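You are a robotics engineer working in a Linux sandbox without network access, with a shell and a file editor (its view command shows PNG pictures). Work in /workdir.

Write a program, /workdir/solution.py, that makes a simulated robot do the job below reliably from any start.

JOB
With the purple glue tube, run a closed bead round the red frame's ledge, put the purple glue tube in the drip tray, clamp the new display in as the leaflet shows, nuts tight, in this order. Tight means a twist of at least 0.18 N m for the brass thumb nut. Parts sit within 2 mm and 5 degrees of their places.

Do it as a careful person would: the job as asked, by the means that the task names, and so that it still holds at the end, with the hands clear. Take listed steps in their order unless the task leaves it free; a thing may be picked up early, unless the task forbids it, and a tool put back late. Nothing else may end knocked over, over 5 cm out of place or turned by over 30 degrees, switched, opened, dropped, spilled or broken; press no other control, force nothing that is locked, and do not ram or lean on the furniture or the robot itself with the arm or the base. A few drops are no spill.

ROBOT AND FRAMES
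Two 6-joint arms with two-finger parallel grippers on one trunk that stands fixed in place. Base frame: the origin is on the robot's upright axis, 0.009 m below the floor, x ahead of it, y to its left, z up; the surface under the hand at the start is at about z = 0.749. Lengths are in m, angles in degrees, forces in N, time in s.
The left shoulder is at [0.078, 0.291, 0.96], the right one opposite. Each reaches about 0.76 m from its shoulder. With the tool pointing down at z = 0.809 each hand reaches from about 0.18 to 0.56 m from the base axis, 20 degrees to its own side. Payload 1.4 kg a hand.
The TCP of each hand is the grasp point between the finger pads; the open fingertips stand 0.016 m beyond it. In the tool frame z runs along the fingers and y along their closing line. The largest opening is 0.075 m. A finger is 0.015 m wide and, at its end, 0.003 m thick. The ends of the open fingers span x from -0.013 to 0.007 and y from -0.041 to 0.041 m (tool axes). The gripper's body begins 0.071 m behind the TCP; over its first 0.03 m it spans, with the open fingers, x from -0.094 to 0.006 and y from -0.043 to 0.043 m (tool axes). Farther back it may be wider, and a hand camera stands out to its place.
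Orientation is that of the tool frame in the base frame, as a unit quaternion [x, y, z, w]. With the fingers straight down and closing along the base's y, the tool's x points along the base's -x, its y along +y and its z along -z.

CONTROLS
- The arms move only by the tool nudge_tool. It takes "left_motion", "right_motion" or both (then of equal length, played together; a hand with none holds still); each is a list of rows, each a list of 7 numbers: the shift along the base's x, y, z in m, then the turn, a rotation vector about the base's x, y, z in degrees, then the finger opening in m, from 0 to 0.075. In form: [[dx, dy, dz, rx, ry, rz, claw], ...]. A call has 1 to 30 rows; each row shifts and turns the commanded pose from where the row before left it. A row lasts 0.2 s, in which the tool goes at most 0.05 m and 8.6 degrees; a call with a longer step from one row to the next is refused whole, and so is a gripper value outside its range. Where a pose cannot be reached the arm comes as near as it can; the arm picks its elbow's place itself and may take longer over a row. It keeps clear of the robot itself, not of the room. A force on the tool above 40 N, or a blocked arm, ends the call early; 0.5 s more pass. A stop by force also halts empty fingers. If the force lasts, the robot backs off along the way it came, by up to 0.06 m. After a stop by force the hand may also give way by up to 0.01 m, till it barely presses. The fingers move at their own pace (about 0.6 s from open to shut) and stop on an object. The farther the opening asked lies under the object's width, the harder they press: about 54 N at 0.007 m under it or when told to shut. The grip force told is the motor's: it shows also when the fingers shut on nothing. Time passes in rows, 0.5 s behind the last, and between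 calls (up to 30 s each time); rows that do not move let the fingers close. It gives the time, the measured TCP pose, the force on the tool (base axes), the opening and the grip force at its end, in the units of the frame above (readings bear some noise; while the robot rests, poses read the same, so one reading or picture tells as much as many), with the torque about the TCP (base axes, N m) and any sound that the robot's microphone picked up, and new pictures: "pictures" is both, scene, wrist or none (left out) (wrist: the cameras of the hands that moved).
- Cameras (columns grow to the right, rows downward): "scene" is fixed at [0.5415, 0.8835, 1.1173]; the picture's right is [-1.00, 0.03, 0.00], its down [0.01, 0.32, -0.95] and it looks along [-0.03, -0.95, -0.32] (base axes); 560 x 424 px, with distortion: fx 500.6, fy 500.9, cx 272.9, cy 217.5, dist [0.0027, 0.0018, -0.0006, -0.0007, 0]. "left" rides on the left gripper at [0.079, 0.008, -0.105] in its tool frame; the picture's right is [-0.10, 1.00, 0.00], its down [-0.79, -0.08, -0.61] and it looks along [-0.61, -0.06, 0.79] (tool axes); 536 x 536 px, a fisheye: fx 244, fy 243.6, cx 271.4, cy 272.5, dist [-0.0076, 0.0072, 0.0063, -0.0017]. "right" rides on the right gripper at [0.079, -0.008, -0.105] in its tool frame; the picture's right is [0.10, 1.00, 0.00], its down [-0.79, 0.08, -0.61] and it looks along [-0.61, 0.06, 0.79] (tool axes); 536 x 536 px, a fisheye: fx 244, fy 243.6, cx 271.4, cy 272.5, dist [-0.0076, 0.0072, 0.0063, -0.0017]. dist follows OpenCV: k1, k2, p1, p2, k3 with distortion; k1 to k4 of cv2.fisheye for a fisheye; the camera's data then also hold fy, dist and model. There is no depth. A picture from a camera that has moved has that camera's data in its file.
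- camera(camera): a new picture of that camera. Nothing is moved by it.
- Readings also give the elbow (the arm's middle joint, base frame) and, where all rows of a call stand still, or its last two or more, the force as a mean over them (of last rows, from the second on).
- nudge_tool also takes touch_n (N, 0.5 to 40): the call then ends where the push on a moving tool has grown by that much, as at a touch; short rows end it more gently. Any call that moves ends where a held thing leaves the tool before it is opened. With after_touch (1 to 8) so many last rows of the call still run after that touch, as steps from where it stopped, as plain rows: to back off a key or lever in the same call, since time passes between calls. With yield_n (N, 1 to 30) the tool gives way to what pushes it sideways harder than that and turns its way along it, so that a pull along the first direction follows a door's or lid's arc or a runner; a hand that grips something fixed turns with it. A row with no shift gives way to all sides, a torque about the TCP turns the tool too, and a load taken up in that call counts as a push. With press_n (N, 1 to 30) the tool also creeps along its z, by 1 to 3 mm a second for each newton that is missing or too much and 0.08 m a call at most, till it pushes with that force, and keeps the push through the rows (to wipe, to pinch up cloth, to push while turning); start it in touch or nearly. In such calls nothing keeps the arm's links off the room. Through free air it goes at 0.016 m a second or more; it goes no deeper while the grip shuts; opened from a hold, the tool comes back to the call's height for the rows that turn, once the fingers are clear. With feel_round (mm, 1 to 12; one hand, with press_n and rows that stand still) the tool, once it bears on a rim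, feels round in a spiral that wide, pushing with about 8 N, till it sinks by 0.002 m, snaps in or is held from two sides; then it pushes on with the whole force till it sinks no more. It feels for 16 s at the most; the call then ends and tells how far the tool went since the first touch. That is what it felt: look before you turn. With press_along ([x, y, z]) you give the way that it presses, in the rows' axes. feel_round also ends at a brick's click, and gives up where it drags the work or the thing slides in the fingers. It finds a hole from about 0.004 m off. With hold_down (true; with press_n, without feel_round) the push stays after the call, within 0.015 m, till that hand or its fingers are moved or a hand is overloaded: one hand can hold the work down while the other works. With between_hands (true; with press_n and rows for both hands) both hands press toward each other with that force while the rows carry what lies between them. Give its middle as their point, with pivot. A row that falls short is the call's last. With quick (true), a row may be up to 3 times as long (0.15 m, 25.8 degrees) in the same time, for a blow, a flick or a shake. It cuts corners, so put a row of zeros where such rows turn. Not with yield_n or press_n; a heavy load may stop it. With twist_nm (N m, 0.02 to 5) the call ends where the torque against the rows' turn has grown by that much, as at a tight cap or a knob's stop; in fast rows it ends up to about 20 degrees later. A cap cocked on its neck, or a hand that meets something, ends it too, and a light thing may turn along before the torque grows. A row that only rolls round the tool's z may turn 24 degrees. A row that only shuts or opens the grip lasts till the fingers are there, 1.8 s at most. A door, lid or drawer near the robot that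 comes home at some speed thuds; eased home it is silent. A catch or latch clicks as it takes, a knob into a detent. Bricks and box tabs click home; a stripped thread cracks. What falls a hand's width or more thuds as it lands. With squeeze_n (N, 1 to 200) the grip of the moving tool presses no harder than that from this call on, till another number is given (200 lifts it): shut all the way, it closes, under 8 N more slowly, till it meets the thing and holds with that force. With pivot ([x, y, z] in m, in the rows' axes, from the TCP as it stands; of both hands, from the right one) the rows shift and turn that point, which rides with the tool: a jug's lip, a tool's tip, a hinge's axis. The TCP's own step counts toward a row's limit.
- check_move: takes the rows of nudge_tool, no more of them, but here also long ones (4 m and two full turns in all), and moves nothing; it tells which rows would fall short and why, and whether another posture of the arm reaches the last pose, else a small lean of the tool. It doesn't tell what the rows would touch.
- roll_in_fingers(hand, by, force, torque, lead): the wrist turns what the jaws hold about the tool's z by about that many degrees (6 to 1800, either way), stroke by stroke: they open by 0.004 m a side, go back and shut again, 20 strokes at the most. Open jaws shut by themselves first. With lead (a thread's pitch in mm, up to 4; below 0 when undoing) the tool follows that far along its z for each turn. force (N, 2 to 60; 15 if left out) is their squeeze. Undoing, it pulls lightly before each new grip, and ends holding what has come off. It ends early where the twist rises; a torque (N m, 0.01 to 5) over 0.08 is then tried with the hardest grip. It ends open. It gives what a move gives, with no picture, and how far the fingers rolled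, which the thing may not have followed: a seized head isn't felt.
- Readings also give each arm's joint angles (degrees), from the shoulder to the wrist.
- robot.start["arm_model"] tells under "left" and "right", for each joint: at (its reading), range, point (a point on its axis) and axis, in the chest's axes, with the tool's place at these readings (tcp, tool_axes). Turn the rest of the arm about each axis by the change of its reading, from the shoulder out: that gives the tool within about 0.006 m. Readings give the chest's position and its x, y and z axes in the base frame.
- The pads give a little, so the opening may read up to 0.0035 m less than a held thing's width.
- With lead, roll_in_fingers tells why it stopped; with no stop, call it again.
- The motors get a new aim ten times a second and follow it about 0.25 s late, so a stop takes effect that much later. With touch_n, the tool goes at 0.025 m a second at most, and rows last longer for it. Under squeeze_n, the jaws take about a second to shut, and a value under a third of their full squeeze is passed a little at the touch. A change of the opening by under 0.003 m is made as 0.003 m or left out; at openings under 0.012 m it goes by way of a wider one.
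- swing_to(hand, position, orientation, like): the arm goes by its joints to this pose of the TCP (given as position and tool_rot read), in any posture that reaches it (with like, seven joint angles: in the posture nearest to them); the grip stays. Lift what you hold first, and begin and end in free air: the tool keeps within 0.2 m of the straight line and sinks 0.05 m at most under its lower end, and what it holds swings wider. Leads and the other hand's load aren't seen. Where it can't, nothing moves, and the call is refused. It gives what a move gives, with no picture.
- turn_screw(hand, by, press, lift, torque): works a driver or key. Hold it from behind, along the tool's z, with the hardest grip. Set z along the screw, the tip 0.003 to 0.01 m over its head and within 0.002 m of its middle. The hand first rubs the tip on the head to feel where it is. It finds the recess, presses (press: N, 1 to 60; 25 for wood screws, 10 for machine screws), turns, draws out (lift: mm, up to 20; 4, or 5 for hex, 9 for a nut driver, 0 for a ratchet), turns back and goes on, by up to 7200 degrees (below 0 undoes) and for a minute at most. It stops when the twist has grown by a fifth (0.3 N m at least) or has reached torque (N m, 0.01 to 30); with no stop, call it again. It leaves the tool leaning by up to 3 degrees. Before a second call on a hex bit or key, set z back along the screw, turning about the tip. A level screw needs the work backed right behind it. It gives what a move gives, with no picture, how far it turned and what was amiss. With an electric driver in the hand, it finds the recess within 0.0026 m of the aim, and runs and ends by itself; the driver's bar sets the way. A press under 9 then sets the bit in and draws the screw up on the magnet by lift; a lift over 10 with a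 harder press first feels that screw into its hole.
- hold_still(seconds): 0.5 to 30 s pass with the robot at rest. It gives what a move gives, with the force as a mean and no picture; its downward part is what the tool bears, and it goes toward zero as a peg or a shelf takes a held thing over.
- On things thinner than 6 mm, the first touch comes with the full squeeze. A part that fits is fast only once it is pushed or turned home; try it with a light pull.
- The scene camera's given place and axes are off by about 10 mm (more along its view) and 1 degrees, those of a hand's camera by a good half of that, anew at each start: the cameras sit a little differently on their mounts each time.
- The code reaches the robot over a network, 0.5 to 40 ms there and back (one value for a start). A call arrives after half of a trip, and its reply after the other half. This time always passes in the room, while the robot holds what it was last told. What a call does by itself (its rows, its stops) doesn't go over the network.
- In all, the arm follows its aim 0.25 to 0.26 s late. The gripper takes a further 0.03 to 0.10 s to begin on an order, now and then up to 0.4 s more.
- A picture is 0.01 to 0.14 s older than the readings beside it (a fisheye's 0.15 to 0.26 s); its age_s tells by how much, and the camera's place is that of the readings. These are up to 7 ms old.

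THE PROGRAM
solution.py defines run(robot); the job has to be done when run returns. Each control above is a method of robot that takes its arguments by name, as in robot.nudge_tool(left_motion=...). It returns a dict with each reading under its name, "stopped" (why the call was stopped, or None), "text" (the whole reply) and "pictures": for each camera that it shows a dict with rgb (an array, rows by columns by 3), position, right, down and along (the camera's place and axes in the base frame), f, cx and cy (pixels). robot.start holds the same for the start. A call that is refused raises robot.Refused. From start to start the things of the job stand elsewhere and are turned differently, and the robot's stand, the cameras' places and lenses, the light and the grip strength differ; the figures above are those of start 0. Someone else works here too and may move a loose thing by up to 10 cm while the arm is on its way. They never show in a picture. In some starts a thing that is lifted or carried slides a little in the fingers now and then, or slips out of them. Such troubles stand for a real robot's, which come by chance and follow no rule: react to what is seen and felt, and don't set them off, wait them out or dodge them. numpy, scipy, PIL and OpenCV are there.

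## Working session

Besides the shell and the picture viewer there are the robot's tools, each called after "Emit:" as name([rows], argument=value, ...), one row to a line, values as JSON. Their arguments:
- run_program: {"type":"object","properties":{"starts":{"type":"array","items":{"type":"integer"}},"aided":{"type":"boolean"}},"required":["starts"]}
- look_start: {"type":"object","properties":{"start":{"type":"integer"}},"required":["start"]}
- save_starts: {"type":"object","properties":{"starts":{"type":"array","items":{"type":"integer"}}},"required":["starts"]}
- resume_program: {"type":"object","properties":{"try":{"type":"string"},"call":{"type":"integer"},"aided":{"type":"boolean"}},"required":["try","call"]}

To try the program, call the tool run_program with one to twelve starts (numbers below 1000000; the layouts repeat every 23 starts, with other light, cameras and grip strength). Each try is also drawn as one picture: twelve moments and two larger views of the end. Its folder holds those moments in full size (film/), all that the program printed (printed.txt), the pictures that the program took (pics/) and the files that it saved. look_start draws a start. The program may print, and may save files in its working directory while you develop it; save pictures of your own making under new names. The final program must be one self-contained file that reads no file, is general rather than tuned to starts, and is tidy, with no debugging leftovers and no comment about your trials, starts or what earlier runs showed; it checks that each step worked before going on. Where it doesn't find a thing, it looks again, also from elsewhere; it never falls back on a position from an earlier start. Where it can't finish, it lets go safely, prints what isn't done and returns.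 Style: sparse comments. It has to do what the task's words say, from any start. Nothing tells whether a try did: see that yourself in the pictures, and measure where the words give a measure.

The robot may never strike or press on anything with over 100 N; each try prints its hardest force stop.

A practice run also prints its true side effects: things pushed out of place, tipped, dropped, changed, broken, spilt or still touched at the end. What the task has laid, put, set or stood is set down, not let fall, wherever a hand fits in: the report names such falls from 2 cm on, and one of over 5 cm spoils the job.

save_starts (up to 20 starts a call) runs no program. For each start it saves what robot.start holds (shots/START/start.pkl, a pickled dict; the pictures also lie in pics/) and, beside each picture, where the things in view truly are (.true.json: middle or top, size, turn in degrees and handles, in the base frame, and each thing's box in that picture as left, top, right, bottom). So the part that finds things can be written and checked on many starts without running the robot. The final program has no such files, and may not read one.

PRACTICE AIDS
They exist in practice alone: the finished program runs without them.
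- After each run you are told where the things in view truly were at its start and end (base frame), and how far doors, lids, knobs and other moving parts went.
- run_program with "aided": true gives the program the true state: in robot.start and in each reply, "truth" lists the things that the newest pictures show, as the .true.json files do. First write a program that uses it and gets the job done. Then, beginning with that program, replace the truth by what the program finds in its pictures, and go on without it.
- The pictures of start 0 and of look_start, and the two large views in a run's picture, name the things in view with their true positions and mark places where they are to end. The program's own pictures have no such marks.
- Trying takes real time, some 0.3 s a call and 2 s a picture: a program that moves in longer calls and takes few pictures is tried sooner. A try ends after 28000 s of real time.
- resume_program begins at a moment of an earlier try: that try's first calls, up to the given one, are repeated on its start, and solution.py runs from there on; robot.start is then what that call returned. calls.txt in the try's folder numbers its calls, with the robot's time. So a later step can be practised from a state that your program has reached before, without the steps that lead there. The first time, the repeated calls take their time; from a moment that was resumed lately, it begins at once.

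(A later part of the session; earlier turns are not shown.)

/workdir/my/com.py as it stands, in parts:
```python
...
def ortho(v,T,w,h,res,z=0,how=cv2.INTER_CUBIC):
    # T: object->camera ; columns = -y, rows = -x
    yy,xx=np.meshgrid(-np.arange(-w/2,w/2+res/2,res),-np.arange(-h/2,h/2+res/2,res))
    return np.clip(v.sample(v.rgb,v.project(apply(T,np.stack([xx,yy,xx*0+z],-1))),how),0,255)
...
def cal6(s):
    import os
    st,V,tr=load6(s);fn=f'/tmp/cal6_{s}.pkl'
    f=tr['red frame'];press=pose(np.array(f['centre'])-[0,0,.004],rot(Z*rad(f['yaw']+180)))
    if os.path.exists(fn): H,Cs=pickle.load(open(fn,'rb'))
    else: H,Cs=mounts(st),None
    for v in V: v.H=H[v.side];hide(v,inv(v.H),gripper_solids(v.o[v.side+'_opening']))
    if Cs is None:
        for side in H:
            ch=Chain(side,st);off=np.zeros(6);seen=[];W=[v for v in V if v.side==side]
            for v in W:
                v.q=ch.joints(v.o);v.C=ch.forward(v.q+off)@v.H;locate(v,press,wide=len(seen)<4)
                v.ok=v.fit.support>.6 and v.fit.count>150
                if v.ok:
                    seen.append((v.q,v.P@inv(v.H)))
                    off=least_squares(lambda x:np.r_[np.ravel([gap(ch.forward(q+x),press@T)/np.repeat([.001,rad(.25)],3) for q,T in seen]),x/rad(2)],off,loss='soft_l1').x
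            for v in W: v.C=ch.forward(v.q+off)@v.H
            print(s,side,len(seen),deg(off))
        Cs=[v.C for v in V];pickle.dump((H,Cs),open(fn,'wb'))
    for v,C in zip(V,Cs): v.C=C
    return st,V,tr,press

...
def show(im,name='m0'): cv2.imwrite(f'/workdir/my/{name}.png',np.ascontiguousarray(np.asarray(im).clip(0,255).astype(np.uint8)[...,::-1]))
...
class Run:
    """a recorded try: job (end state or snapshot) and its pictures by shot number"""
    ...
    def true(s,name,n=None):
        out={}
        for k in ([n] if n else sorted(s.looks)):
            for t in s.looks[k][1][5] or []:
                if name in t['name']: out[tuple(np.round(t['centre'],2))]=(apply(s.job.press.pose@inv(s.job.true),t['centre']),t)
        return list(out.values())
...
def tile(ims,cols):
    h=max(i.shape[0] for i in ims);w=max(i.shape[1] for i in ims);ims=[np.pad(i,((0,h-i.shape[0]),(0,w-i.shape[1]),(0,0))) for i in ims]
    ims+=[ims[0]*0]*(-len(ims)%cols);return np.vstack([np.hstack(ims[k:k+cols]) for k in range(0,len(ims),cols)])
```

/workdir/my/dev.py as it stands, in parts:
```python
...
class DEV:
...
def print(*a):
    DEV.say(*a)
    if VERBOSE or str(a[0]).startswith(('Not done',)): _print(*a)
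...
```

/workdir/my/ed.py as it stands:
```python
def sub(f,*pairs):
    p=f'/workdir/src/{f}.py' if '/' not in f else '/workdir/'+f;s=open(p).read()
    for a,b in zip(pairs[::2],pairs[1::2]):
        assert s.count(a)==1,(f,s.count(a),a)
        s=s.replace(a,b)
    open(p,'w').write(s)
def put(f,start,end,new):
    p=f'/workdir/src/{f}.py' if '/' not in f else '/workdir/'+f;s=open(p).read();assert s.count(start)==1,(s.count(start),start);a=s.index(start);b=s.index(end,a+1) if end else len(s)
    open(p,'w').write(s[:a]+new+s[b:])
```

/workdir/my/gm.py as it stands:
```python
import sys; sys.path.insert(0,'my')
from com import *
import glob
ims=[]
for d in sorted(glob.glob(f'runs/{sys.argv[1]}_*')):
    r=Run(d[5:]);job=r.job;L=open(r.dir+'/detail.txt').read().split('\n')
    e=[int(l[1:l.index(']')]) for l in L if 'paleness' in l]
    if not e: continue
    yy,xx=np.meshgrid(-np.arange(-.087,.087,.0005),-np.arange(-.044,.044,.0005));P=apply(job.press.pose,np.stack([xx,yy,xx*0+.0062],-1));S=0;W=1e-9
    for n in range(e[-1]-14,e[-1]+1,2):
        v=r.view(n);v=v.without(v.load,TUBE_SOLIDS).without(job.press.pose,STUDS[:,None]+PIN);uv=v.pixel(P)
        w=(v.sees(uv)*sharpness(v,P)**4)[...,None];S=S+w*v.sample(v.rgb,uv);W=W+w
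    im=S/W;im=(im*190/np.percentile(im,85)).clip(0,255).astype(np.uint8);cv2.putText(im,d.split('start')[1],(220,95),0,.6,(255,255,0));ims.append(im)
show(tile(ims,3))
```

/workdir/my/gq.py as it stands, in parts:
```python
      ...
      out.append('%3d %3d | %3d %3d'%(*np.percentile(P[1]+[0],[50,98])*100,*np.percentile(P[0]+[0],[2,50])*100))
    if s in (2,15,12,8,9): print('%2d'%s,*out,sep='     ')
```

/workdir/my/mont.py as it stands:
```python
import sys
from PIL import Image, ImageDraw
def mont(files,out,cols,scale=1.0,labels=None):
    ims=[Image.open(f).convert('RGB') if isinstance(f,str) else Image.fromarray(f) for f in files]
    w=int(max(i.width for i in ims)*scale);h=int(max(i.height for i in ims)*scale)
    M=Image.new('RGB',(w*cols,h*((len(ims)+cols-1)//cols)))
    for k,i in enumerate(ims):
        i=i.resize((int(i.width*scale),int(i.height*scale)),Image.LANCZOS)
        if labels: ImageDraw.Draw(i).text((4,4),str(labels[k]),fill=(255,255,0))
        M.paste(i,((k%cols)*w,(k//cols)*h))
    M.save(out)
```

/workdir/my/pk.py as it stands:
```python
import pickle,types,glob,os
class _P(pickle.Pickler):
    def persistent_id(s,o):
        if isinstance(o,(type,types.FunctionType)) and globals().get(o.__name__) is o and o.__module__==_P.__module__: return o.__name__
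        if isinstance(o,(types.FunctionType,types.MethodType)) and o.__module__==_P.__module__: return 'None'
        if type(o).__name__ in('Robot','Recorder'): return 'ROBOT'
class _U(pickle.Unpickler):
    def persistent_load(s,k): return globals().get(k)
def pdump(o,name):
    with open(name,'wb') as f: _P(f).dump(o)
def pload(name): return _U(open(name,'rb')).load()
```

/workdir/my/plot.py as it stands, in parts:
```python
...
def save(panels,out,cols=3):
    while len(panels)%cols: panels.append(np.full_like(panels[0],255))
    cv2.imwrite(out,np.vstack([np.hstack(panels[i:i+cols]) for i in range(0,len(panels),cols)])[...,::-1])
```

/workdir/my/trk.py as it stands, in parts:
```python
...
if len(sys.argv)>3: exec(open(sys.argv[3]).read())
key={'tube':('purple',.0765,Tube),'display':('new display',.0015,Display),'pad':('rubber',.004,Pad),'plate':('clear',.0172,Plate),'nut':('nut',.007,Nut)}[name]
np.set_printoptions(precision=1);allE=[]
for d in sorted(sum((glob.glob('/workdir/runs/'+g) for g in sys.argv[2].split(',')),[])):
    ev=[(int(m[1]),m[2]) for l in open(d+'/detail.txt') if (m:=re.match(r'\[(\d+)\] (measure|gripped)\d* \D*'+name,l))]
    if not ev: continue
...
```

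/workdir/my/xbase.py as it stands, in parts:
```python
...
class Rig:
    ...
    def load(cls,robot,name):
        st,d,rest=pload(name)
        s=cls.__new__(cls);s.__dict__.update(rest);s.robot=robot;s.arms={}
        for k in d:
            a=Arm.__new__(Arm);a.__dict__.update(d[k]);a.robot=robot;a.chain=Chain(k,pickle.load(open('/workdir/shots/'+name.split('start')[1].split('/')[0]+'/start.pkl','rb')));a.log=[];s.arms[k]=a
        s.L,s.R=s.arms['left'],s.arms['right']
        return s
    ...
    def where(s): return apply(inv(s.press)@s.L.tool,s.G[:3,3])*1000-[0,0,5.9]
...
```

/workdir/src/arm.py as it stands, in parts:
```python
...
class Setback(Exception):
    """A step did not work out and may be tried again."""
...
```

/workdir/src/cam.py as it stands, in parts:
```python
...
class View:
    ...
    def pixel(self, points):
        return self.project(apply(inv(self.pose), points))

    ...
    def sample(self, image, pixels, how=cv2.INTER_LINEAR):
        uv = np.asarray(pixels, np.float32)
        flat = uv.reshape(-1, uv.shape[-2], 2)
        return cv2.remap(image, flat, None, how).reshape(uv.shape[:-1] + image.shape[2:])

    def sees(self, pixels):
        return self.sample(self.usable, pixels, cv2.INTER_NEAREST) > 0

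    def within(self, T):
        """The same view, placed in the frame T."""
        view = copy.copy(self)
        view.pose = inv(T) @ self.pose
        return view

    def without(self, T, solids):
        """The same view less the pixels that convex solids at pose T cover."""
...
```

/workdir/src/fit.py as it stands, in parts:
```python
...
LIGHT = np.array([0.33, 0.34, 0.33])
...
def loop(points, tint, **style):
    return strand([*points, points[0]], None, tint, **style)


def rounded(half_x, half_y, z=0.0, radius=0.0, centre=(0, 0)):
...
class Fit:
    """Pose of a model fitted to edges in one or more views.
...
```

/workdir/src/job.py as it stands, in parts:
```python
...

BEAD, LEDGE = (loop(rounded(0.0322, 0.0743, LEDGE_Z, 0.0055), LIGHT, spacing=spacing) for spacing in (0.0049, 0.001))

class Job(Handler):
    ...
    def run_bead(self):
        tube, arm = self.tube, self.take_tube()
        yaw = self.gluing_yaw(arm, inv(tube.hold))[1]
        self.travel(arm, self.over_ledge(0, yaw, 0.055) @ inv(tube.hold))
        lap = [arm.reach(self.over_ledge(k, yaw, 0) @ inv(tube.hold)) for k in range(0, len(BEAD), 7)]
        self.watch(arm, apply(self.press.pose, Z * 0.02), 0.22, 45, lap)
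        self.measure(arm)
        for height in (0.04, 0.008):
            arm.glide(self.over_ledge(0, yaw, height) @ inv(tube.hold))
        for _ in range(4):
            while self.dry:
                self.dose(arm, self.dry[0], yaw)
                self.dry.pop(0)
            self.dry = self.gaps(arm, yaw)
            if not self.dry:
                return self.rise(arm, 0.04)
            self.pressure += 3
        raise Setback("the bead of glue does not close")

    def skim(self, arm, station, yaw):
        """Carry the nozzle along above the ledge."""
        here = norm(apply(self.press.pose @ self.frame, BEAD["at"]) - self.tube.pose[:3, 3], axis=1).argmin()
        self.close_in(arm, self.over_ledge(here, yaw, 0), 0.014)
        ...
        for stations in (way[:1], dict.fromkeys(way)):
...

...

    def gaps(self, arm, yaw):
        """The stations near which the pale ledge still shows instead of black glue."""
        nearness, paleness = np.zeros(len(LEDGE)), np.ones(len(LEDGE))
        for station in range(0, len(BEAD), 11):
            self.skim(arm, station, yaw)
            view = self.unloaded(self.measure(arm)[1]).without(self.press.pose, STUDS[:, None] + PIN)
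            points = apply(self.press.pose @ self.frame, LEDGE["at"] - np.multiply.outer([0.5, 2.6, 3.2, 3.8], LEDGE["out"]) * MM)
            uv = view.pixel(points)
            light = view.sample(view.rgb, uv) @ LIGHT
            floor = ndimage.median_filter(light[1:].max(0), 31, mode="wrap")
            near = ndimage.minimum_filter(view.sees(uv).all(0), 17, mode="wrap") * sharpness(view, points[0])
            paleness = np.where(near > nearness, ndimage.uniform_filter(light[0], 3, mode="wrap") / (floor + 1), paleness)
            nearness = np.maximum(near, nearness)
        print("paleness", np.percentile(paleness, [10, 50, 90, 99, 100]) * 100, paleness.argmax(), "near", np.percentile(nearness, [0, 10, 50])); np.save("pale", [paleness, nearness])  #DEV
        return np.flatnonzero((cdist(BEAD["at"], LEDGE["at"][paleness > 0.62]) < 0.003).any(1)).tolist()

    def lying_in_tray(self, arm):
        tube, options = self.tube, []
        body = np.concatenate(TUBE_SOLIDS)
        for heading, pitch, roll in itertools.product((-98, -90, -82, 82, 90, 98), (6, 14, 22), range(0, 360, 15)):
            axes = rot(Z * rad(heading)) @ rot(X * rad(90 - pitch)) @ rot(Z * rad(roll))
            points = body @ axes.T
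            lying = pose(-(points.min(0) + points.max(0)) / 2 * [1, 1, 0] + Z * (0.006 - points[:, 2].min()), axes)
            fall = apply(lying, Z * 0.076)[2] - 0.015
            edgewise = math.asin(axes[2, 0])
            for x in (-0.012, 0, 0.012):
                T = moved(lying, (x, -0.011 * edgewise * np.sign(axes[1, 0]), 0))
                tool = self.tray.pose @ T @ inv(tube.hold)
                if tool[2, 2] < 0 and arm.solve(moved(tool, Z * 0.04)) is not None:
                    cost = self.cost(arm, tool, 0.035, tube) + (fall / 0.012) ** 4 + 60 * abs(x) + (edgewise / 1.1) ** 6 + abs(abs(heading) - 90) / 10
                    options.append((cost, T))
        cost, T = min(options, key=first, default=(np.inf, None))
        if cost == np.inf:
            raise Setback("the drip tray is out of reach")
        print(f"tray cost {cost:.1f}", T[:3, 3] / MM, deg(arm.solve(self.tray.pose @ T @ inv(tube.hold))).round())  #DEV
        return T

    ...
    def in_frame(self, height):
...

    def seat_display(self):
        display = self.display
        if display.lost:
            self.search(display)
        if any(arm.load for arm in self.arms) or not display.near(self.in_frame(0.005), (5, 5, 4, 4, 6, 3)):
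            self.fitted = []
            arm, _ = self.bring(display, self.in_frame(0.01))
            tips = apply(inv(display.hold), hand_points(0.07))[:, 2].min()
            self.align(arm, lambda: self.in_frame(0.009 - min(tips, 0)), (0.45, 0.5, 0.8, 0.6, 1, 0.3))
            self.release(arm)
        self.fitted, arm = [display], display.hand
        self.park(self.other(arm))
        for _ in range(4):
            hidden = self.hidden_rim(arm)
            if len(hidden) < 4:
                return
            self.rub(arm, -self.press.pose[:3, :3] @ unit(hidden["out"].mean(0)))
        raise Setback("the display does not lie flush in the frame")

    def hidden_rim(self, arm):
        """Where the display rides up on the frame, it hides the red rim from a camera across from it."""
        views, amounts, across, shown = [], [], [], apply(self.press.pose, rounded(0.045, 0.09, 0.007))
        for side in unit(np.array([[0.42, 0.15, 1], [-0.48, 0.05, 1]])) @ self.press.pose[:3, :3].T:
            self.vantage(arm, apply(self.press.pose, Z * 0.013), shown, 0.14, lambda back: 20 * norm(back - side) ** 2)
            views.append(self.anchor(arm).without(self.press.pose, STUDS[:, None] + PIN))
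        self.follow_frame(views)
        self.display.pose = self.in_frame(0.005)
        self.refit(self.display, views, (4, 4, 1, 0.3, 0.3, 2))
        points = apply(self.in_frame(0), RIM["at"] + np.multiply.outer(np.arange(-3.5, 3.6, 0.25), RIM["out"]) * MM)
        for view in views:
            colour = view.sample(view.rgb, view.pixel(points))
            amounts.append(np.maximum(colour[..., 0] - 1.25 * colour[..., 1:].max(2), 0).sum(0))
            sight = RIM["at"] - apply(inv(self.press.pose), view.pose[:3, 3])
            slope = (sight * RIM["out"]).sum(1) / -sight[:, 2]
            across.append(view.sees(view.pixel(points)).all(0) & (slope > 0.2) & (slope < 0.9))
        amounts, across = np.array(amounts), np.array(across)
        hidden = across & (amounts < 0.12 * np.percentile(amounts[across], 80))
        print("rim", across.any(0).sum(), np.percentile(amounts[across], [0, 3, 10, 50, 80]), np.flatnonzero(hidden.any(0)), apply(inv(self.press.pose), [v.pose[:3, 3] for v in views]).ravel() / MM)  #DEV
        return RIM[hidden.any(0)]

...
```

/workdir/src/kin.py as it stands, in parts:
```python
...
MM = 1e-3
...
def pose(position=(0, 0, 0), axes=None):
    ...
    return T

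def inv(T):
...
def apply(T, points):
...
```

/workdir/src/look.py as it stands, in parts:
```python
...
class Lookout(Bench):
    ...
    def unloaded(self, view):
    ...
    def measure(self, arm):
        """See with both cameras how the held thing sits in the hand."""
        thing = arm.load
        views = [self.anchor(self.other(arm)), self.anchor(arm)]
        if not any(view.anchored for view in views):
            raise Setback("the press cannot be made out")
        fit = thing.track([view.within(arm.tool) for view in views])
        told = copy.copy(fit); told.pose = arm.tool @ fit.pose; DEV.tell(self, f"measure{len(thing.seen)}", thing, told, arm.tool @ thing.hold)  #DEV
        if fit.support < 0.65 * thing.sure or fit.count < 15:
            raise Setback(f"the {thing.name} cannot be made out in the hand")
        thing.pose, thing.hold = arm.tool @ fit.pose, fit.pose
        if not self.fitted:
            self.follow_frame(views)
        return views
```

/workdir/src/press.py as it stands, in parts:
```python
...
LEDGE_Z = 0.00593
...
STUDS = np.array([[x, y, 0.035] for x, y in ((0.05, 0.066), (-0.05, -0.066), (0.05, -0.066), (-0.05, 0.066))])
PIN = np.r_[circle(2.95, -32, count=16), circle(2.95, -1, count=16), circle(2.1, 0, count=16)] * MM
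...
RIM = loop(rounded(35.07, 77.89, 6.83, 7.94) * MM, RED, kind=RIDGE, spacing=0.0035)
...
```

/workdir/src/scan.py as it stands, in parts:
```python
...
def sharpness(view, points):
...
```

View /workdir/my/m0.png

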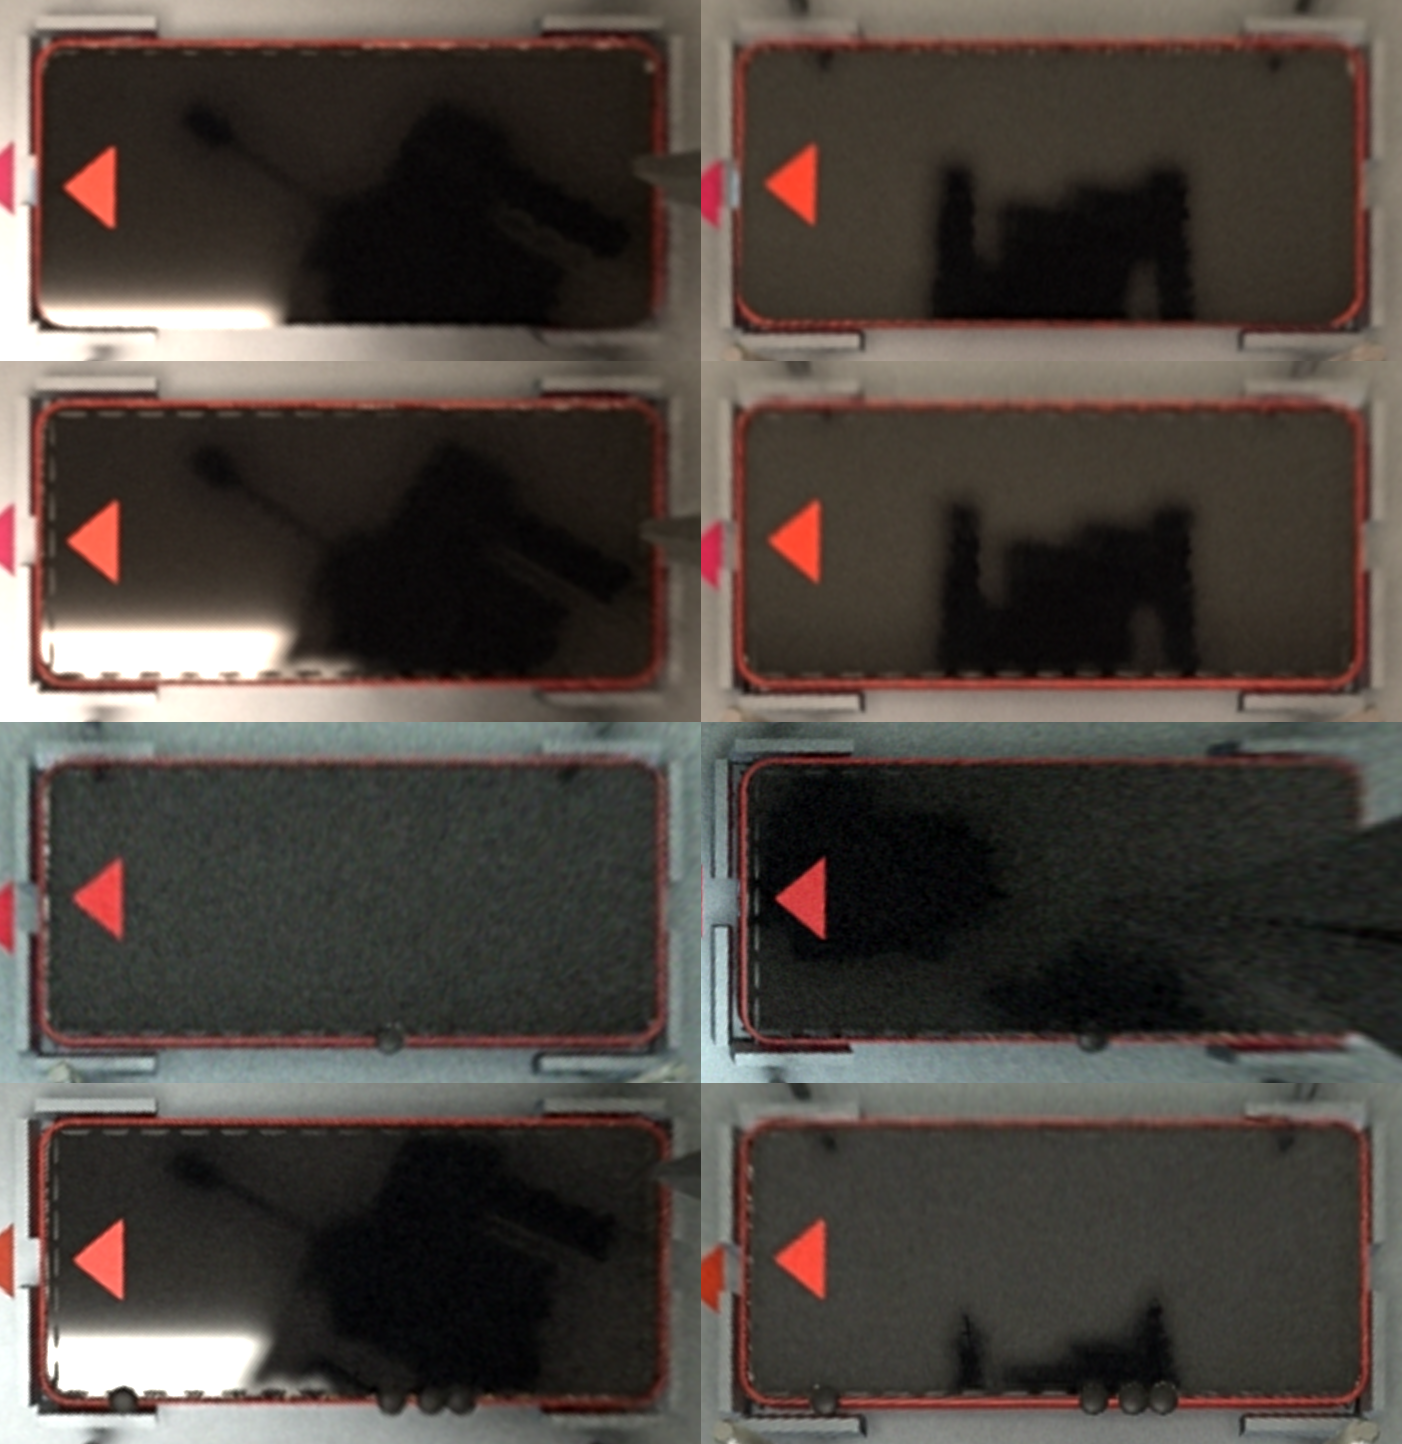

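```bash
cd /workdir && cat > my/rim2.py <<'E'
import sys,glob,re; sys.path.insert(0,'my')
from com import *
for d in sorted(glob.glob('/workdir/runs/04[123]_start*')):
    L=[int(l[1:l.index(']')]) for l in open(d+'/detail.txt') if '] rim ' in l][:3]
    if not L: continue
    r=Run(os.path.basename(d));j=r.job
    for n in L:
        views=[r.view(k).without(j.press.pose,STUDS[:,None]+PIN) for k in (n-1,n)]
        fit=Fit(views,RIM,j.press.pose,(0.7, 0.7, 0.01, 0.01, 0.01, 0.4),(4,2))
        points=apply(fit.pose,RIM['at']+np.multiply.outer(np.arange(-3.5,3.6,.25),RIM['out'])*MM)
        amounts,across=[],[]
        for view in views:
            colour=view.sample(view.rgb,view.pixel(points))
            colour/=np.median((colour+5)/(colour.mean(2,keepdims=True)+5),(0,1))
            amounts.append(np.maximum(colour[...,0]-1.04*colour[...,1:].max(2)-6,0).sum(0))
            sight=RIM['at']-apply(inv(j.press.pose),view.pose[:3,3]);slope=(sight*RIM['out']).sum(1)/-sight[:,2]
            across.append(view.sees(view.pixel(points)).all(0)&(slope>.2)&(slope<.9))
        amounts,across=np.array(amounts),np.array(across)
        out=[]
        for th in (.12,.2,.3):
            h=(across&(amounts<th*np.percentile(amounts[across],80))).any(0)
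            out.append('%2d/%2d'%(h.sum(),round(ndimage.uniform_filter(h*21.,21,mode='wrap').max())))
        f=r.true('red frame',n);t=r.true('new display',n)
        print(d[14:17],d.split('start')[1],n,((t[0][0]-f[0][0])*1000).round().astype(int) if f and t else '',*out)
E
python my/rim2.py
```

```text
041 0 57 [0 1 3] 10/10 13/12 22/13
041 0 60 [0 0 3] 12/12 16/14 28/15
041 0 63 [1 0 3] 17/11 34/14 57/20
041 17 53 [0 0 3] 24/14 39/21 48/21
041 18 64 [0 0 2] 47/21 53/21 56/21
041 8 53 [-1  0  3] 59/21 66/21 79/21
041 8 56 [0 0 2] 19/11 29/14 48/18
041 8 59 [0 0 2] 21/10 35/15 46/18
042 0 53 [-1  1  4] 37/20 38/21 49/21
042 0 56 [ 0 -1  3] 12/10 15/11 26/14
042 0 59 [0 0 3] 11/10 15/12 24/14
042 12 53 [-1  0  3] 48/17 54/20 68/21
042 12 56 [0 0 3] 43/16 56/19 63/21
042 12 59 [0 0 3] 43/15 56/19 63/21
042 13 53 [1 0 3] 30/16 47/19 65/21
042 14 49 [ 0 -1  2]  6/ 5 16/13 34/20
042 17 57 [0 0 3] 23/14 38/19 51/21
042 18 51 [0 0 2] 30/16 37/21 45/21
042 19 51 [0 0 2]  5/ 2 19/ 7 33/12
042 8 51 [-1  0  3] 55/21 61/21 67/21
042 8 54 [1 0 2] 47/21 53/21 66/21
043 1 235 [0 0 2]  4/ 4  8/ 7 23/11
043 10 312 [0 1 2] 10/ 6 17/ 6 30/ 8
043 10 315 [-1  1  2]  8/ 5 15/ 6 24/12
043 10 318 [-1  1  2]  7/ 6 14/ 6 25/11
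043 12 267 [-2  1  4] 57/21 71/21 84/21
043 12 270 [0 0 3] 46/20 55/21 61/21
043 12 273 [0 0 3] 46/19 54/21 60/21
043 15 333 [0 0 2] 12/ 7 25/ 9 43/18
043 19 251 [1 0 2] 26/17 40/17 63/20
043 20 289 [0 0 3] 51/20 62/21 77/21
043 20 292 [-1  0  3] 46/20 62/21 71/21
043 3 257 [1 0 3] 32/19 45/21 51/21
043 6 369 [0 0 2] 38/14 54/18 69/20
043 7 313 [0 0 3] 49/21 49/21 50/21
043 7 316 [0 0 2] 30/18 40/21 44/21
043 8 251 [1 2 3] 58/21 60/21 66/21
043 8 254 [ 0 -1  2] 30/15 39/18 52/18
043 8 257 [ 0 -1  2] 45/18 57/21 70/21
043 9 247 [0 0 2] 46/16 57/20 63/21
043 9 250 [1 0 2] 62/21 67/21 71/21
043 9 253 [0 1 2] 45/16 59/19 69/21
```

```bash
cd /workdir && python - <<'E'
import sys; sys.path.insert(0,'my')
from ed import *
sub('my/rim2.py',"colour/=np.median((colour+5)/(colour.mean(2,keepdims=True)+5),(0,1))","""grey=np.median(view.sample(view.rgb,view.pixel(apply(fit.pose,RIM['at']+.012*RIM['out']))),0);colour/=grey/grey.mean()""","1.04*colour[...,1:].max(2)-6","1.15*colour[...,1:].mean(2)")
E
python my/rim2.py
```

```text
041 0 57 [0 1 3]  1/ 1  3/ 3  7/ 7
041 0 60 [0 0 3]  6/ 6  6/ 6  8/ 8
041 0 63 [1 0 3]  0/ 0  2/ 2  6/ 6
041 17 53 [0 0 3]  0/ 0  0/ 0  0/ 0
041 18 64 [0 0 2]  0/ 0  0/ 0  0/ 0
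041 8 53 [-1  0  3] 41/21 42/21 48/21
041 8 56 [0 0 2]  3/ 3  4/ 4  5/ 5
041 8 59 [0 0 2]  5/ 5  5/ 5  6/ 6
042 0 53 [-1  1  4] 24/17 27/18 33/20
042 0 56 [ 0 -1  3]  5/ 5  6/ 6  7/ 7
042 0 59 [0 0 3]  6/ 6  7/ 7  7/ 7
042 12 53 [-1  0  3]  7/ 7  8/ 8 10/10
042 12 56 [0 0 3]  7/ 7  8/ 8 13/10
042 12 59 [0 0 3]  7/ 7  8/ 8 12/10
042 13 53 [1 0 3]  0/ 0  0/ 0  0/ 0
042 14 49 [ 0 -1  2]  0/ 0  0/ 0  0/ 0
042 17 57 [0 0 3]  0/ 0  0/ 0  0/ 0
042 18 51 [0 0 2]  0/ 0  0/ 0  0/ 0
042 19 51 [0 0 2]  0/ 0  0/ 0  0/ 0
042 8 51 [-1  0  3] 31/21 36/21 39/21
042 8 54 [1 0 2]  0/ 0  1/ 1  5/ 5
043 1 235 [0 0 2]  2/ 2  2/ 2  3/ 3
043 10 312 [0 1 2]  3/ 3  3/ 3  5/ 5
043 10 315 [-1  1  2]  3/ 3  3/ 3  6/ 5
043 10 318 [-1  1  2]  3/ 3  3/ 3  4/ 4
043 12 267 [-2  1  4] 40/21 48/21 50/21
043 12 270 [0 0 3]  7/ 7  8/ 8 13/13
043 12 273 [0 0 3]  8/ 8  8/ 8 12/12
043 15 333 [0 0 2]  0/ 0  0/ 0  4/ 4
043 19 251 [1 0 2]  2/ 2  2/ 2  2/ 2
043 20 289 [0 0 3]  1/ 1  2/ 2  3/ 2
043 20 292 [-1  0  3]  1/ 1  1/ 1  2/ 2
043 3 257 [1 0 3]  0/ 0  0/ 0  1/ 1
043 6 369 [0 0 2]  1/ 1  2/ 2  2/ 2
043 7 313 [0 0 3] 38/21 43/21 45/21
043 7 316 [0 0 2]  0/ 0  0/ 0  0/ 0
043 8 251 [1 2 3] 49/21 50/21 54/21
043 8 254 [ 0 -1  2] 11/ 8 12/ 9 15/11
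043 8 257 [ 0 -1  2]  8/ 6  9/ 6 13/ 9
043 9 247 [0 0 2]  2/ 2  2/ 2  9/ 6
043 9 250 [1 0 2]  1/ 1  4/ 4 11/ 9
043 9 253 [0 1 2]  2/ 2  2/ 2  4/ 4
```

```bash
cd /workdir && python - <<'E'
import sys; sys.path.insert(0,'my')
from ed import *
sub('job',"""            amounts.append(np.maximum(colour[..., 0] - 1.25 * colour[..., 1:].max(2), 0).sum(0))
""","""            colour /= np.median(view.sample(view.rgb, view.pixel(grey)), 0) + 1
            amounts.append(np.maximum(colour[..., 0] - 1.15 * colour[..., 1:].mean(2), 0).sum(0))
""","""        for view in views:
            colour = view.sample(view.rgb, view.pixel(points))
""","""        grey = apply(self.in_frame(0), RIM["at"] + 0.012 * RIM["out"])
        for view in views:
            colour = view.sample(view.rgb, view.pixel(points))
""","hidden = across & (amounts < 0.12 * np.percentile(amounts[across], 80))","""if not across.any():
            raise Setback("the frame's rim cannot be made out")
        hidden = (across & (amounts < 0.16 * np.percentile(amounts[across], 80))).any(0)""",
"np.flatnonzero(hidden.any(0))","np.flatnonzero(hidden)",
"return RIM[hidden.any(0)]","""return RIM[ndimage.uniform_filter(hidden * 1.0, 21, mode="wrap") > 0.6]""",
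"if len(hidden) < 4:","if not len(hidden):",
'"""Where the display rides up on the frame, it hides the red rim from a camera across from it."""','"""Where the display rides up on the frame, it hides a stretch of the red rim from a camera across from it."""')
E
grep -h "paleness" runs/043_start*/detail.txt | cut -c1-150; cat my/gp.py 2>/dev/null | head -30
```

```text
[219] paleness [23.2 29.3 37.7 47.5 53.1] 275 near [16.6 21.  31.9]
[245] paleness [15.8 23.4 35.3 42.9 50.4] 211 near [21.3 25.8 41.7]
[233] paleness [ 19.9  37.9  48.3  56.5 100. ] 201 near [ 0.  23.  32.3]
[253] paleness [20.1 37.9 47.  56.8 58.9] 184 near [21.6 23.2 30.6]
[245] paleness [21.6 28.3 47.9 69.4 80. ] 129 near [13.6 15.5 25.6]
[273] paleness [21.5 27.9 43.5 57.9 71.4] 129 near [13.8 16.6 26.2]
[293] paleness [21.3 27.7 41.5 54.8 64.7] 130 near [14.5 16.7 25.5]
[313] paleness [22.1 28.1 41.3 54.2 60.3] 131 near [14.7 16.7 25.9]
[231] paleness [18.5 24.  32.1 42.8 47. ] 57 near [23.  26.5 38.2]
[221] paleness [27.9 41.7 54.3 61.7 63.9] 128 near [16.3 18.8 27. ]
[247] paleness [27.4 43.2 58.2 76.2 78.9] 117 near [12.9 19.2 23.9]
[281] paleness [26.2 41.4 56.4 62.1 63.9] 127 near [17.2 18.9 27.8]
[311] paleness [27.1 46.3 58.4 70.4 73.2] 114 near [13.3 19.6 24.3]
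[357] paleness [26.9 46.  60.4 68.9 74.1] 114 near [13.7 19.3 24.3]
[407] paleness [24.6 45.9 55.4 65.1 68.1] 116 near [14.1 18.8 24.3]
[253] paleness [24.4 31.3 37.7 53.4 63.7] 274 near [21.7 22.5 36. ]
[275] paleness [23.7 30.9 38.  48.7 53.8] 212 near [21.3 22.4 35.9]
[241] paleness [18.4 25.4 32.  49.7 58.7] 211 near [19.8 23.2 33.6]
[265] paleness [ 19.3  26.   34.7 104.5 110.3] 262 near [20.6 21.6 31.3]
[303] paleness [ 19.7  26.1  34.1  66.  111.1] 261 near [20.4 21.4 31.1]
[351] paleness [18.3 28.  41.  46.5 51. ] 211 near [19.8 22.5 30.9]
[259] paleness [ 21.   26.3  33.3  43.4 100. ] 74 near [ 0.  28.6 35.8]
[279] paleness [ 20.5  26.1  34.3  44.6 100. ] 74 near [ 0.  29.1 33.3]
[299] paleness [22.2 26.7 34.6 42.1 46.2] 67 near [25.5 28.3 35.6]
[233] paleness [21.1 28.6 38.3 48.  54.5] 67 near [21.4 23.6 31. ]
[233] paleness [21.2 30.3 39.4 46.3 54. ] 274 near [19.9 22.2 30. ]
import sys; sys.path.insert(0,'my')
from com import *
import re
OFF=np.arange(-4,5.1,.25);D={}
st=cdist(LEDGE['at'],BEAD['at']).argmin(1)
for s in (1,2,3,6,7,8,9,10,12,15,19,20):
    r=Run(f'043_start{s}');job=r.job;k=-1;rows=[];lap=0
    for l in open(r.dir+'/detail.txt'):
        if '] dose' in l and not lap: k=int(l.split()[2])
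        if 'paleness' in l: lap+=1
        if '== step 1' in l: break
        if '] frame' in l:
            n=int(l[1:l.index(']')]);fr=np.array(re.search(r'\[([^\[]*?)\]$',l.strip())[1].split(),float)
            F=job.press.pose@pose([*fr[:2]*MM,0],rot(Z*rad(fr[2])))
            if k<84 and k%4: continue
            for m in (n-1,n):
                v=r.view(m);h=r.view(n)
                if h.load is None: continue
                v=v.without(h.load,TUBE_SOLIDS).without(job.press.pose,STUDS[:,None]+PIN).without(h.tool,gripper_solids(h.opening))
                P=apply(F,LEDGE['at']-np.multiply.outer(OFF,LEDGE['out'])*MM);uv=v.pixel(P)
                sight=apply(inv(F),v.pose[:3,3])-LEDGE['at']
                rows.append(dict(n=m,own=m==n,k=k,lap=lap,rgb=v.sample(v.rgb,uv).astype(np.float16),ok=v.sees(uv).all(0),sharp=sharpness(v,P[16]),slope=(sight*LEDGE['out']).sum(1)/sight[:,2]))
    D[s]=rows
pickle.dump((OFF,st,D),open('my/gp.pkl','wb'))
```

```bash
cd /workdir && cat > my/gq2.py <<'E'
import sys; sys.path.insert(0,'my')
from com import *
OFF,st,D=pickle.load(open('my/gp.pkl','rb'))
np.set_printoptions(precision=0)
def pale(r,A,B):
    c=ndimage.uniform_filter1d(r['rgb'].astype(float)@LIGHT,3,axis=1,mode='wrap')
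    return c[A:B].min(0)/(1+ndimage.median_filter(c[26:32].max(0),31,mode='wrap'))
for s in D:
  for lap in range(5):
    R=[r for r in D[s] if r['lap']==lap][-16:]
    if len(R)<16 or (lap and s not in (2,6,15)): continue
    out=[]
    for A,B,both,sl in ((18,19,0,9),(18,19,1,.9),(16,21,1,.9),(18,22,1,.9),(18,22,1,.6)):
        W=np.array([ndimage.minimum_filter(r['ok'],17,mode='wrap')*r['sharp']*np.where(r['slope']>sl,.05,1)*(both or r['own']) for r in R])
        P=np.array([pale(r,A,B) for r in R]);p=np.where(W.max(0)>0,P[W.argmax(0),range(W.shape[1])],0)
        out.append('%3d %3d @%3d n%d'%(np.median(p)*100,p.max()*100,p.argmax(),(W.max(0)==0).sum()))
    print('%2d'%s,lap,*out,sep=' | ')
E
python my/gq2.py
```

```text
 1 | 0 |  30  55 @275 n0 |  30  55 @ 71 n0 |  27  50 @ 72 n0 |  28  55 @ 71 n0 |  33  61 @193 n0
 2 | 0 |  45  79 @116 n14 |  43  65 @331 n0 |  31  56 @301 n0 |  43  65 @331 n0 |  43  65 @331 n0
 2 | 1 |  48  80 @164 n15 |  45  74 @124 n0 |  33  55 @ 65 n0 |  45  74 @124 n0 |  45  74 @124 n0
 2 | 2 |  44  76 @117 n15 |  41  68 @312 n0 |  31  59 @313 n0 |  41  68 @312 n0 |  41  68 @312 n0
 2 | 3 |  51  73 @115 n15 |  43  69 @275 n0 |  32  58 @275 n0 |  43  69 @275 n0 |  43  69 @275 n0
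 2 | 4 |  46  73 @114 n15 |  45  71 @103 n0 |  36  57 @275 n0 |  45  71 @103 n0 |  45  71 @103 n0
 3 | 0 |  24  61 @211 n0 |  24  61 @211 n0 |  23  39 @275 n0 |  24  61 @211 n0 |  24  61 @211 n0
 6 | 0 |  25 109 @262 n0 |  25 109 @262 n0 |  21 103 @264 n0 |  25 109 @262 n0 |  24 109 @262 n0
 6 | 1 |  26 108 @261 n0 |  26 108 @261 n0 |  21 105 @261 n0 |  25 108 @261 n0 |  25 108 @261 n0
 6 | 2 |  28  59 @  3 n0 |  28  59 @  3 n0 |  21  45 @  3 n0 |  28  59 @  3 n0 |  27  53 @275 n0
 7 | 0 |  27  46 @ 66 n8 |  27  65 @ 73 n0 |  26  56 @ 72 n0 |  27  65 @ 73 n0 |  26  76 @104 n0
 8 | 0 |  28  60 @118 n10 |  28  56 @165 n0 |  27  52 @165 n0 |  28  56 @165 n0 |  29  60 @131 n0
 9 | 0 |  29  69 @274 n6 |  29  69 @274 n0 |  26  52 @274 n0 |  27  69 @274 n0 |  37  69 @274 n0
10 | 0 |  22  52 @211 n0 |  22  54 @ 64 n0 |  19  45 @ 38 n0 |  21  52 @211 n0 |  21  52 @211 n0
12 | 0 |  37  59 @274 n7 |  37  70 @183 n0 |  34  52 @184 n0 |  37  70 @183 n0 |  40  75 @163 n0
15 | 0 |  29 102 @127 n8 |  31  67 @124 n0 |  29  50 @124 n0 |  31  67 @124 n0 |  31  67 @124 n0
15 | 1 |  28  89 @128 n0 |  29  65 @123 n0 |  27  49 @ 74 n0 |  28  65 @123 n0 |  28  65 @123 n0
15 | 2 |  28  64 @117 n0 |  30  68 @183 n0 |  27  48 @132 n0 |  29  68 @183 n0 |  29  68 @183 n0
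15 | 3 |  28  71 @131 n0 |  30  66 @125 n0 |  28  50 @125 n0 |  29  66 @125 n0 |  29  66 @125 n0
19 | 0 |  24  50 @ 67 n0 |  24  50 @ 67 n0 |  21  36 @ 67 n0 |  23  50 @ 67 n0 |  24  50 @ 65 n0
20 | 0 |  31  65 @274 n0 |  31  65 @274 n0 |  24  49 @274 n0 |  31  65 @274 n0 |  32  65 @274 n0
```

```bash
cd /workdir && sed -i 's/for TINT,A,B in .*/for TINT,A,B in ((LIGHT,16,21),):/; s/if s in (2,15,12,8,9): print/print/' my/gq.py && python my/gq.py && python my/gm.py 043 >/dev/null
```

```text
[33. 34. 33.] 16 21
 1      38  50 |  73  86      26  39 |  53  95       0   0 |   0   0      31  47 |  74 101
 2      56  78 |  67  76      36  59 |  54  92       0   0 |   0   0      29  50 |  74  98
 3      39  45 |  30  78      23  35 |  75  94       0   0 |   0   0      44  64 |  74  96
 6      25  41 |  43  74      20  47 |  74  92       0   0 |   0   0      22  54 |  73  95
 7      33  45 |  80  88      24  38 |  66  95       0   0 |   0   0      52  66 |  77  99
 8      39  59 |  67  84      24  41 |  54  94       0   0 |   0   0      41  58 |  74  96
 9      39  47 |  72  83      24  42 |  67  97       0   0 |   0   0      36  53 |  74  97
10      18  26 |  16  71      16  26 |  68  89       0   0 |   0   0      45  70 |  72  96
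12      53  72 |  80  87      34  50 |  69  95       0   0 |   0   0      44  58 |  74 100
15      39  72 |  45  64      22  35 |  43 101       0   0 |   0   0      37  50 |  74  98
19      20  31 |  29  73      21  31 |  74  92       0   0 |   0   0      38  68 |  72  98
20      32  50 |  48  75      23  41 |  75  94       0   0 |   0   0      30  42 |  75  96
```

View /workdir/my/m0.png

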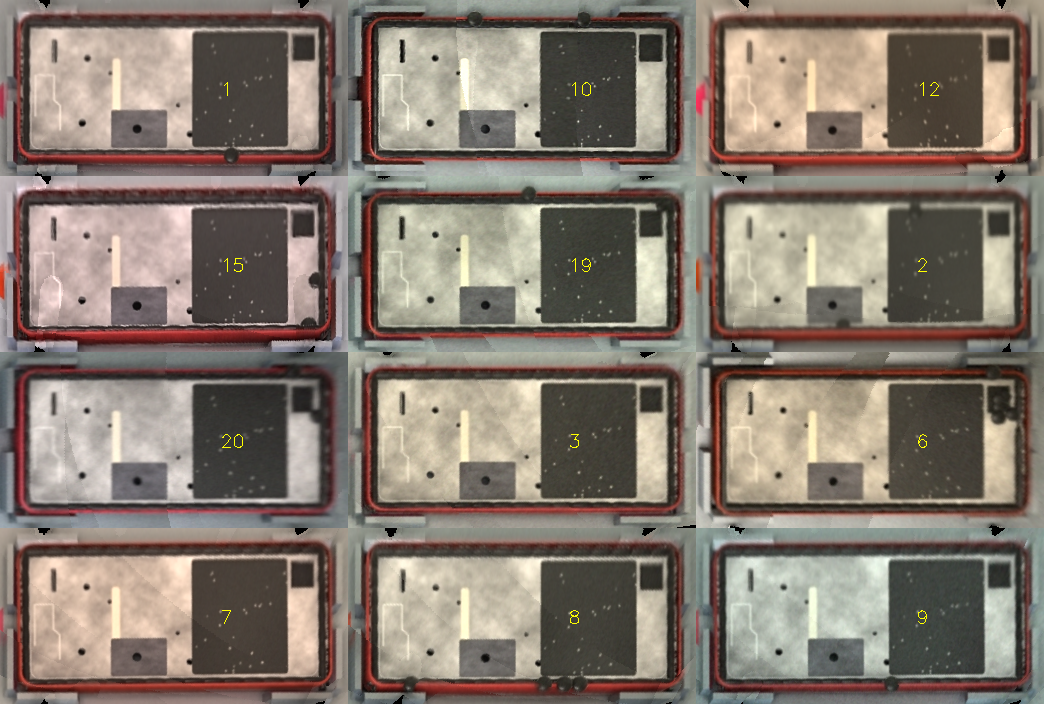

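```bash
cd /workdir && cat > my/gz.py <<'E'
import sys,re; sys.path.insert(0,'my')
from com import *
r=Run(sys.argv[1]);k0=int(sys.argv[2]);ims=[]
doses={int(l.split()[2]):int(l[1:l.index(']')]) for l in reversed(list(open(r.dir+'/detail.txt'))) if '] dose' in l}
for k in map(int,sys.argv[3:]):
    col=[]
    for n in (doses[k]-1,doses[k]):
        v=r.view(n);T=inv(v.pose)@r.job.press.pose@pose(BEAD['at'][k0]*[1,1,0])
        im=np.ascontiguousarray((ortho(v,T,.05,.022,.0002,.0062)*1.7).clip(0,255).astype(np.uint8));cv2.putText(im,f'{k}',(3,15),0,.5,(255,255,0));col.append(im)
    ims.append(np.vstack(col))
show(tile(ims,5))
E
python my/gz.py 043_start8 33 30 31 32 33 34 35 36 37 39 43; cp my/m0.png my/m1.png;  python my/gz.py 043_start8 1 0 1 2 3 6; python -c "
import cv2,numpy as np
cv2.imwrite('/workdir/my/m0.png',np.vstack([cv2.imread('/workdir/my/m1.png'),cv2.imread('/workdir/my/m0.png')]))"
```

```text
(no output)
```

View /workdir/my/m0.png

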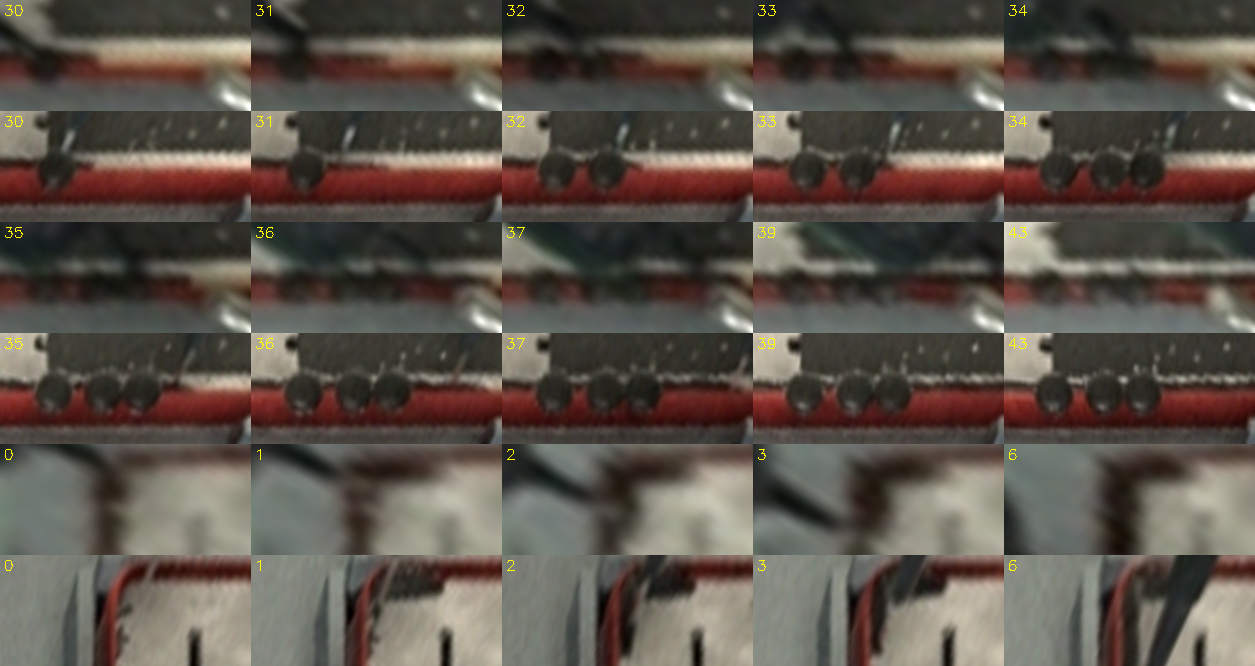

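```bash
cd /workdir && python - <<'E'
import sys; sys.path.insert(0,'my')
from ed import *
sub('job',"BEAD, LEDGE = (loop(rounded(0.0322, 0.0743, LEDGE_Z, 0.0055), LIGHT, spacing=spacing) for spacing in (0.0049, 0.001))",
"BEAD, LEDGE = (loop(rounded(0.0319, 0.0744, LEDGE_Z, 0.0055), LIGHT, spacing=spacing) for spacing in (0.0049, 0.001))",
"0.22, 45, lap)","0.22, 33, lap)",
"""        for _ in range(4):
            while self.dry:""","""        for start in (0, 5, 8, 3):
            while self.dry:""",
"self.dry = self.gaps(arm, yaw)","self.dry = self.gaps(arm, yaw, range(start, len(BEAD), 11))",
"self.pressure += 3","self.pressure = min(self.pressure + 1 + len(self.dry) / 15, 40)")
put('job','    def gaps(self, arm, yaw):','    def lying_in_tray','''    def gaps(self, arm, yaw, outlooks):
        """The stations near which the pale ledge still shows instead of black glue."""
        nearness, paleness = np.zeros(len(LEDGE)), np.ones(len(LEDGE))
        inward = LEDGE["at"] - np.multiply.outer([-0.2, 0.2, 0.7, 2.4, 3, 3.6], LEDGE["out"]) * MM
        for station in outlooks:
            self.skim(arm, station, yaw)
            for view in self.measure(arm):
                view = self.unloaded(view).without(self.press.pose, STUDS[:, None] + PIN).within(self.in_frame(0))
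                uv, sight = view.pixel(inward), view.pose[:3, 3] - LEDGE["at"]
                light = ndimage.uniform_filter1d(view.sample(view.rgb, uv) @ LIGHT, 3, mode="wrap")
                floor = ndimage.median_filter(light[3:].max(0), 31, mode="wrap")
                near = ndimage.minimum_filter(view.sees(uv).all(0), 17, mode="wrap") * sharpness(view, inward[0]) * view.anchored
                near[(sight * LEDGE["out"]).sum(1) > 0.9 * sight[:, 2]] /= 20
                paleness = np.where(near > nearness, light[:3].min(0) / (floor + 1), paleness)
                nearness = np.maximum(near, nearness)
        print("paleness", np.percentile(paleness, [10, 50, 90, 99, 100]) * 100, paleness.argmax(), "near", np.percentile(nearness, [0, 10, 50])); np.save("pale", [paleness, nearness])  #DEV
        return np.flatnonzero((cdist(BEAD["at"], LEDGE["at"][paleness > 0.66]) < 0.003).any(1)).tolist()

''')
sub('look',"if fit.support < 0.65 * thing.sure or fit.count < 15:","if fit.support < thing.sure * (0.65 if thing.rigid else 0.95) or fit.count < 15:")
E
grep -h "measure. glue" runs/043_start*/detail.txt | awk '{print $6}' | sort -n | awk '{a[NR]=$1}END{print a[1],a[int(NR*.002)],a[int(NR*.01)],a[int(NR*.05)],a[int(NR*.5)],NR}'; for s in 1 2 3 6 7 8 9 10 12 15 19 20; do echo -n "$s:"; grep -h "measure. glue" runs/043_start$s/detail.txt | awk '$6<0.42{printf " %s%s",$1,$6}'| cut -c1-200; echo; done
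```

```text
0.36 0.36 0.45 0.53 0.67 1531
1:
2:
3:
6: [173]0.36 [175]0.36 [177]0.39 [179]0.39 [273]0.40 [275]0.36 [277]0.41 [317]0.40

7:
8:
9:
10:
12:
15:
19:
20:
```

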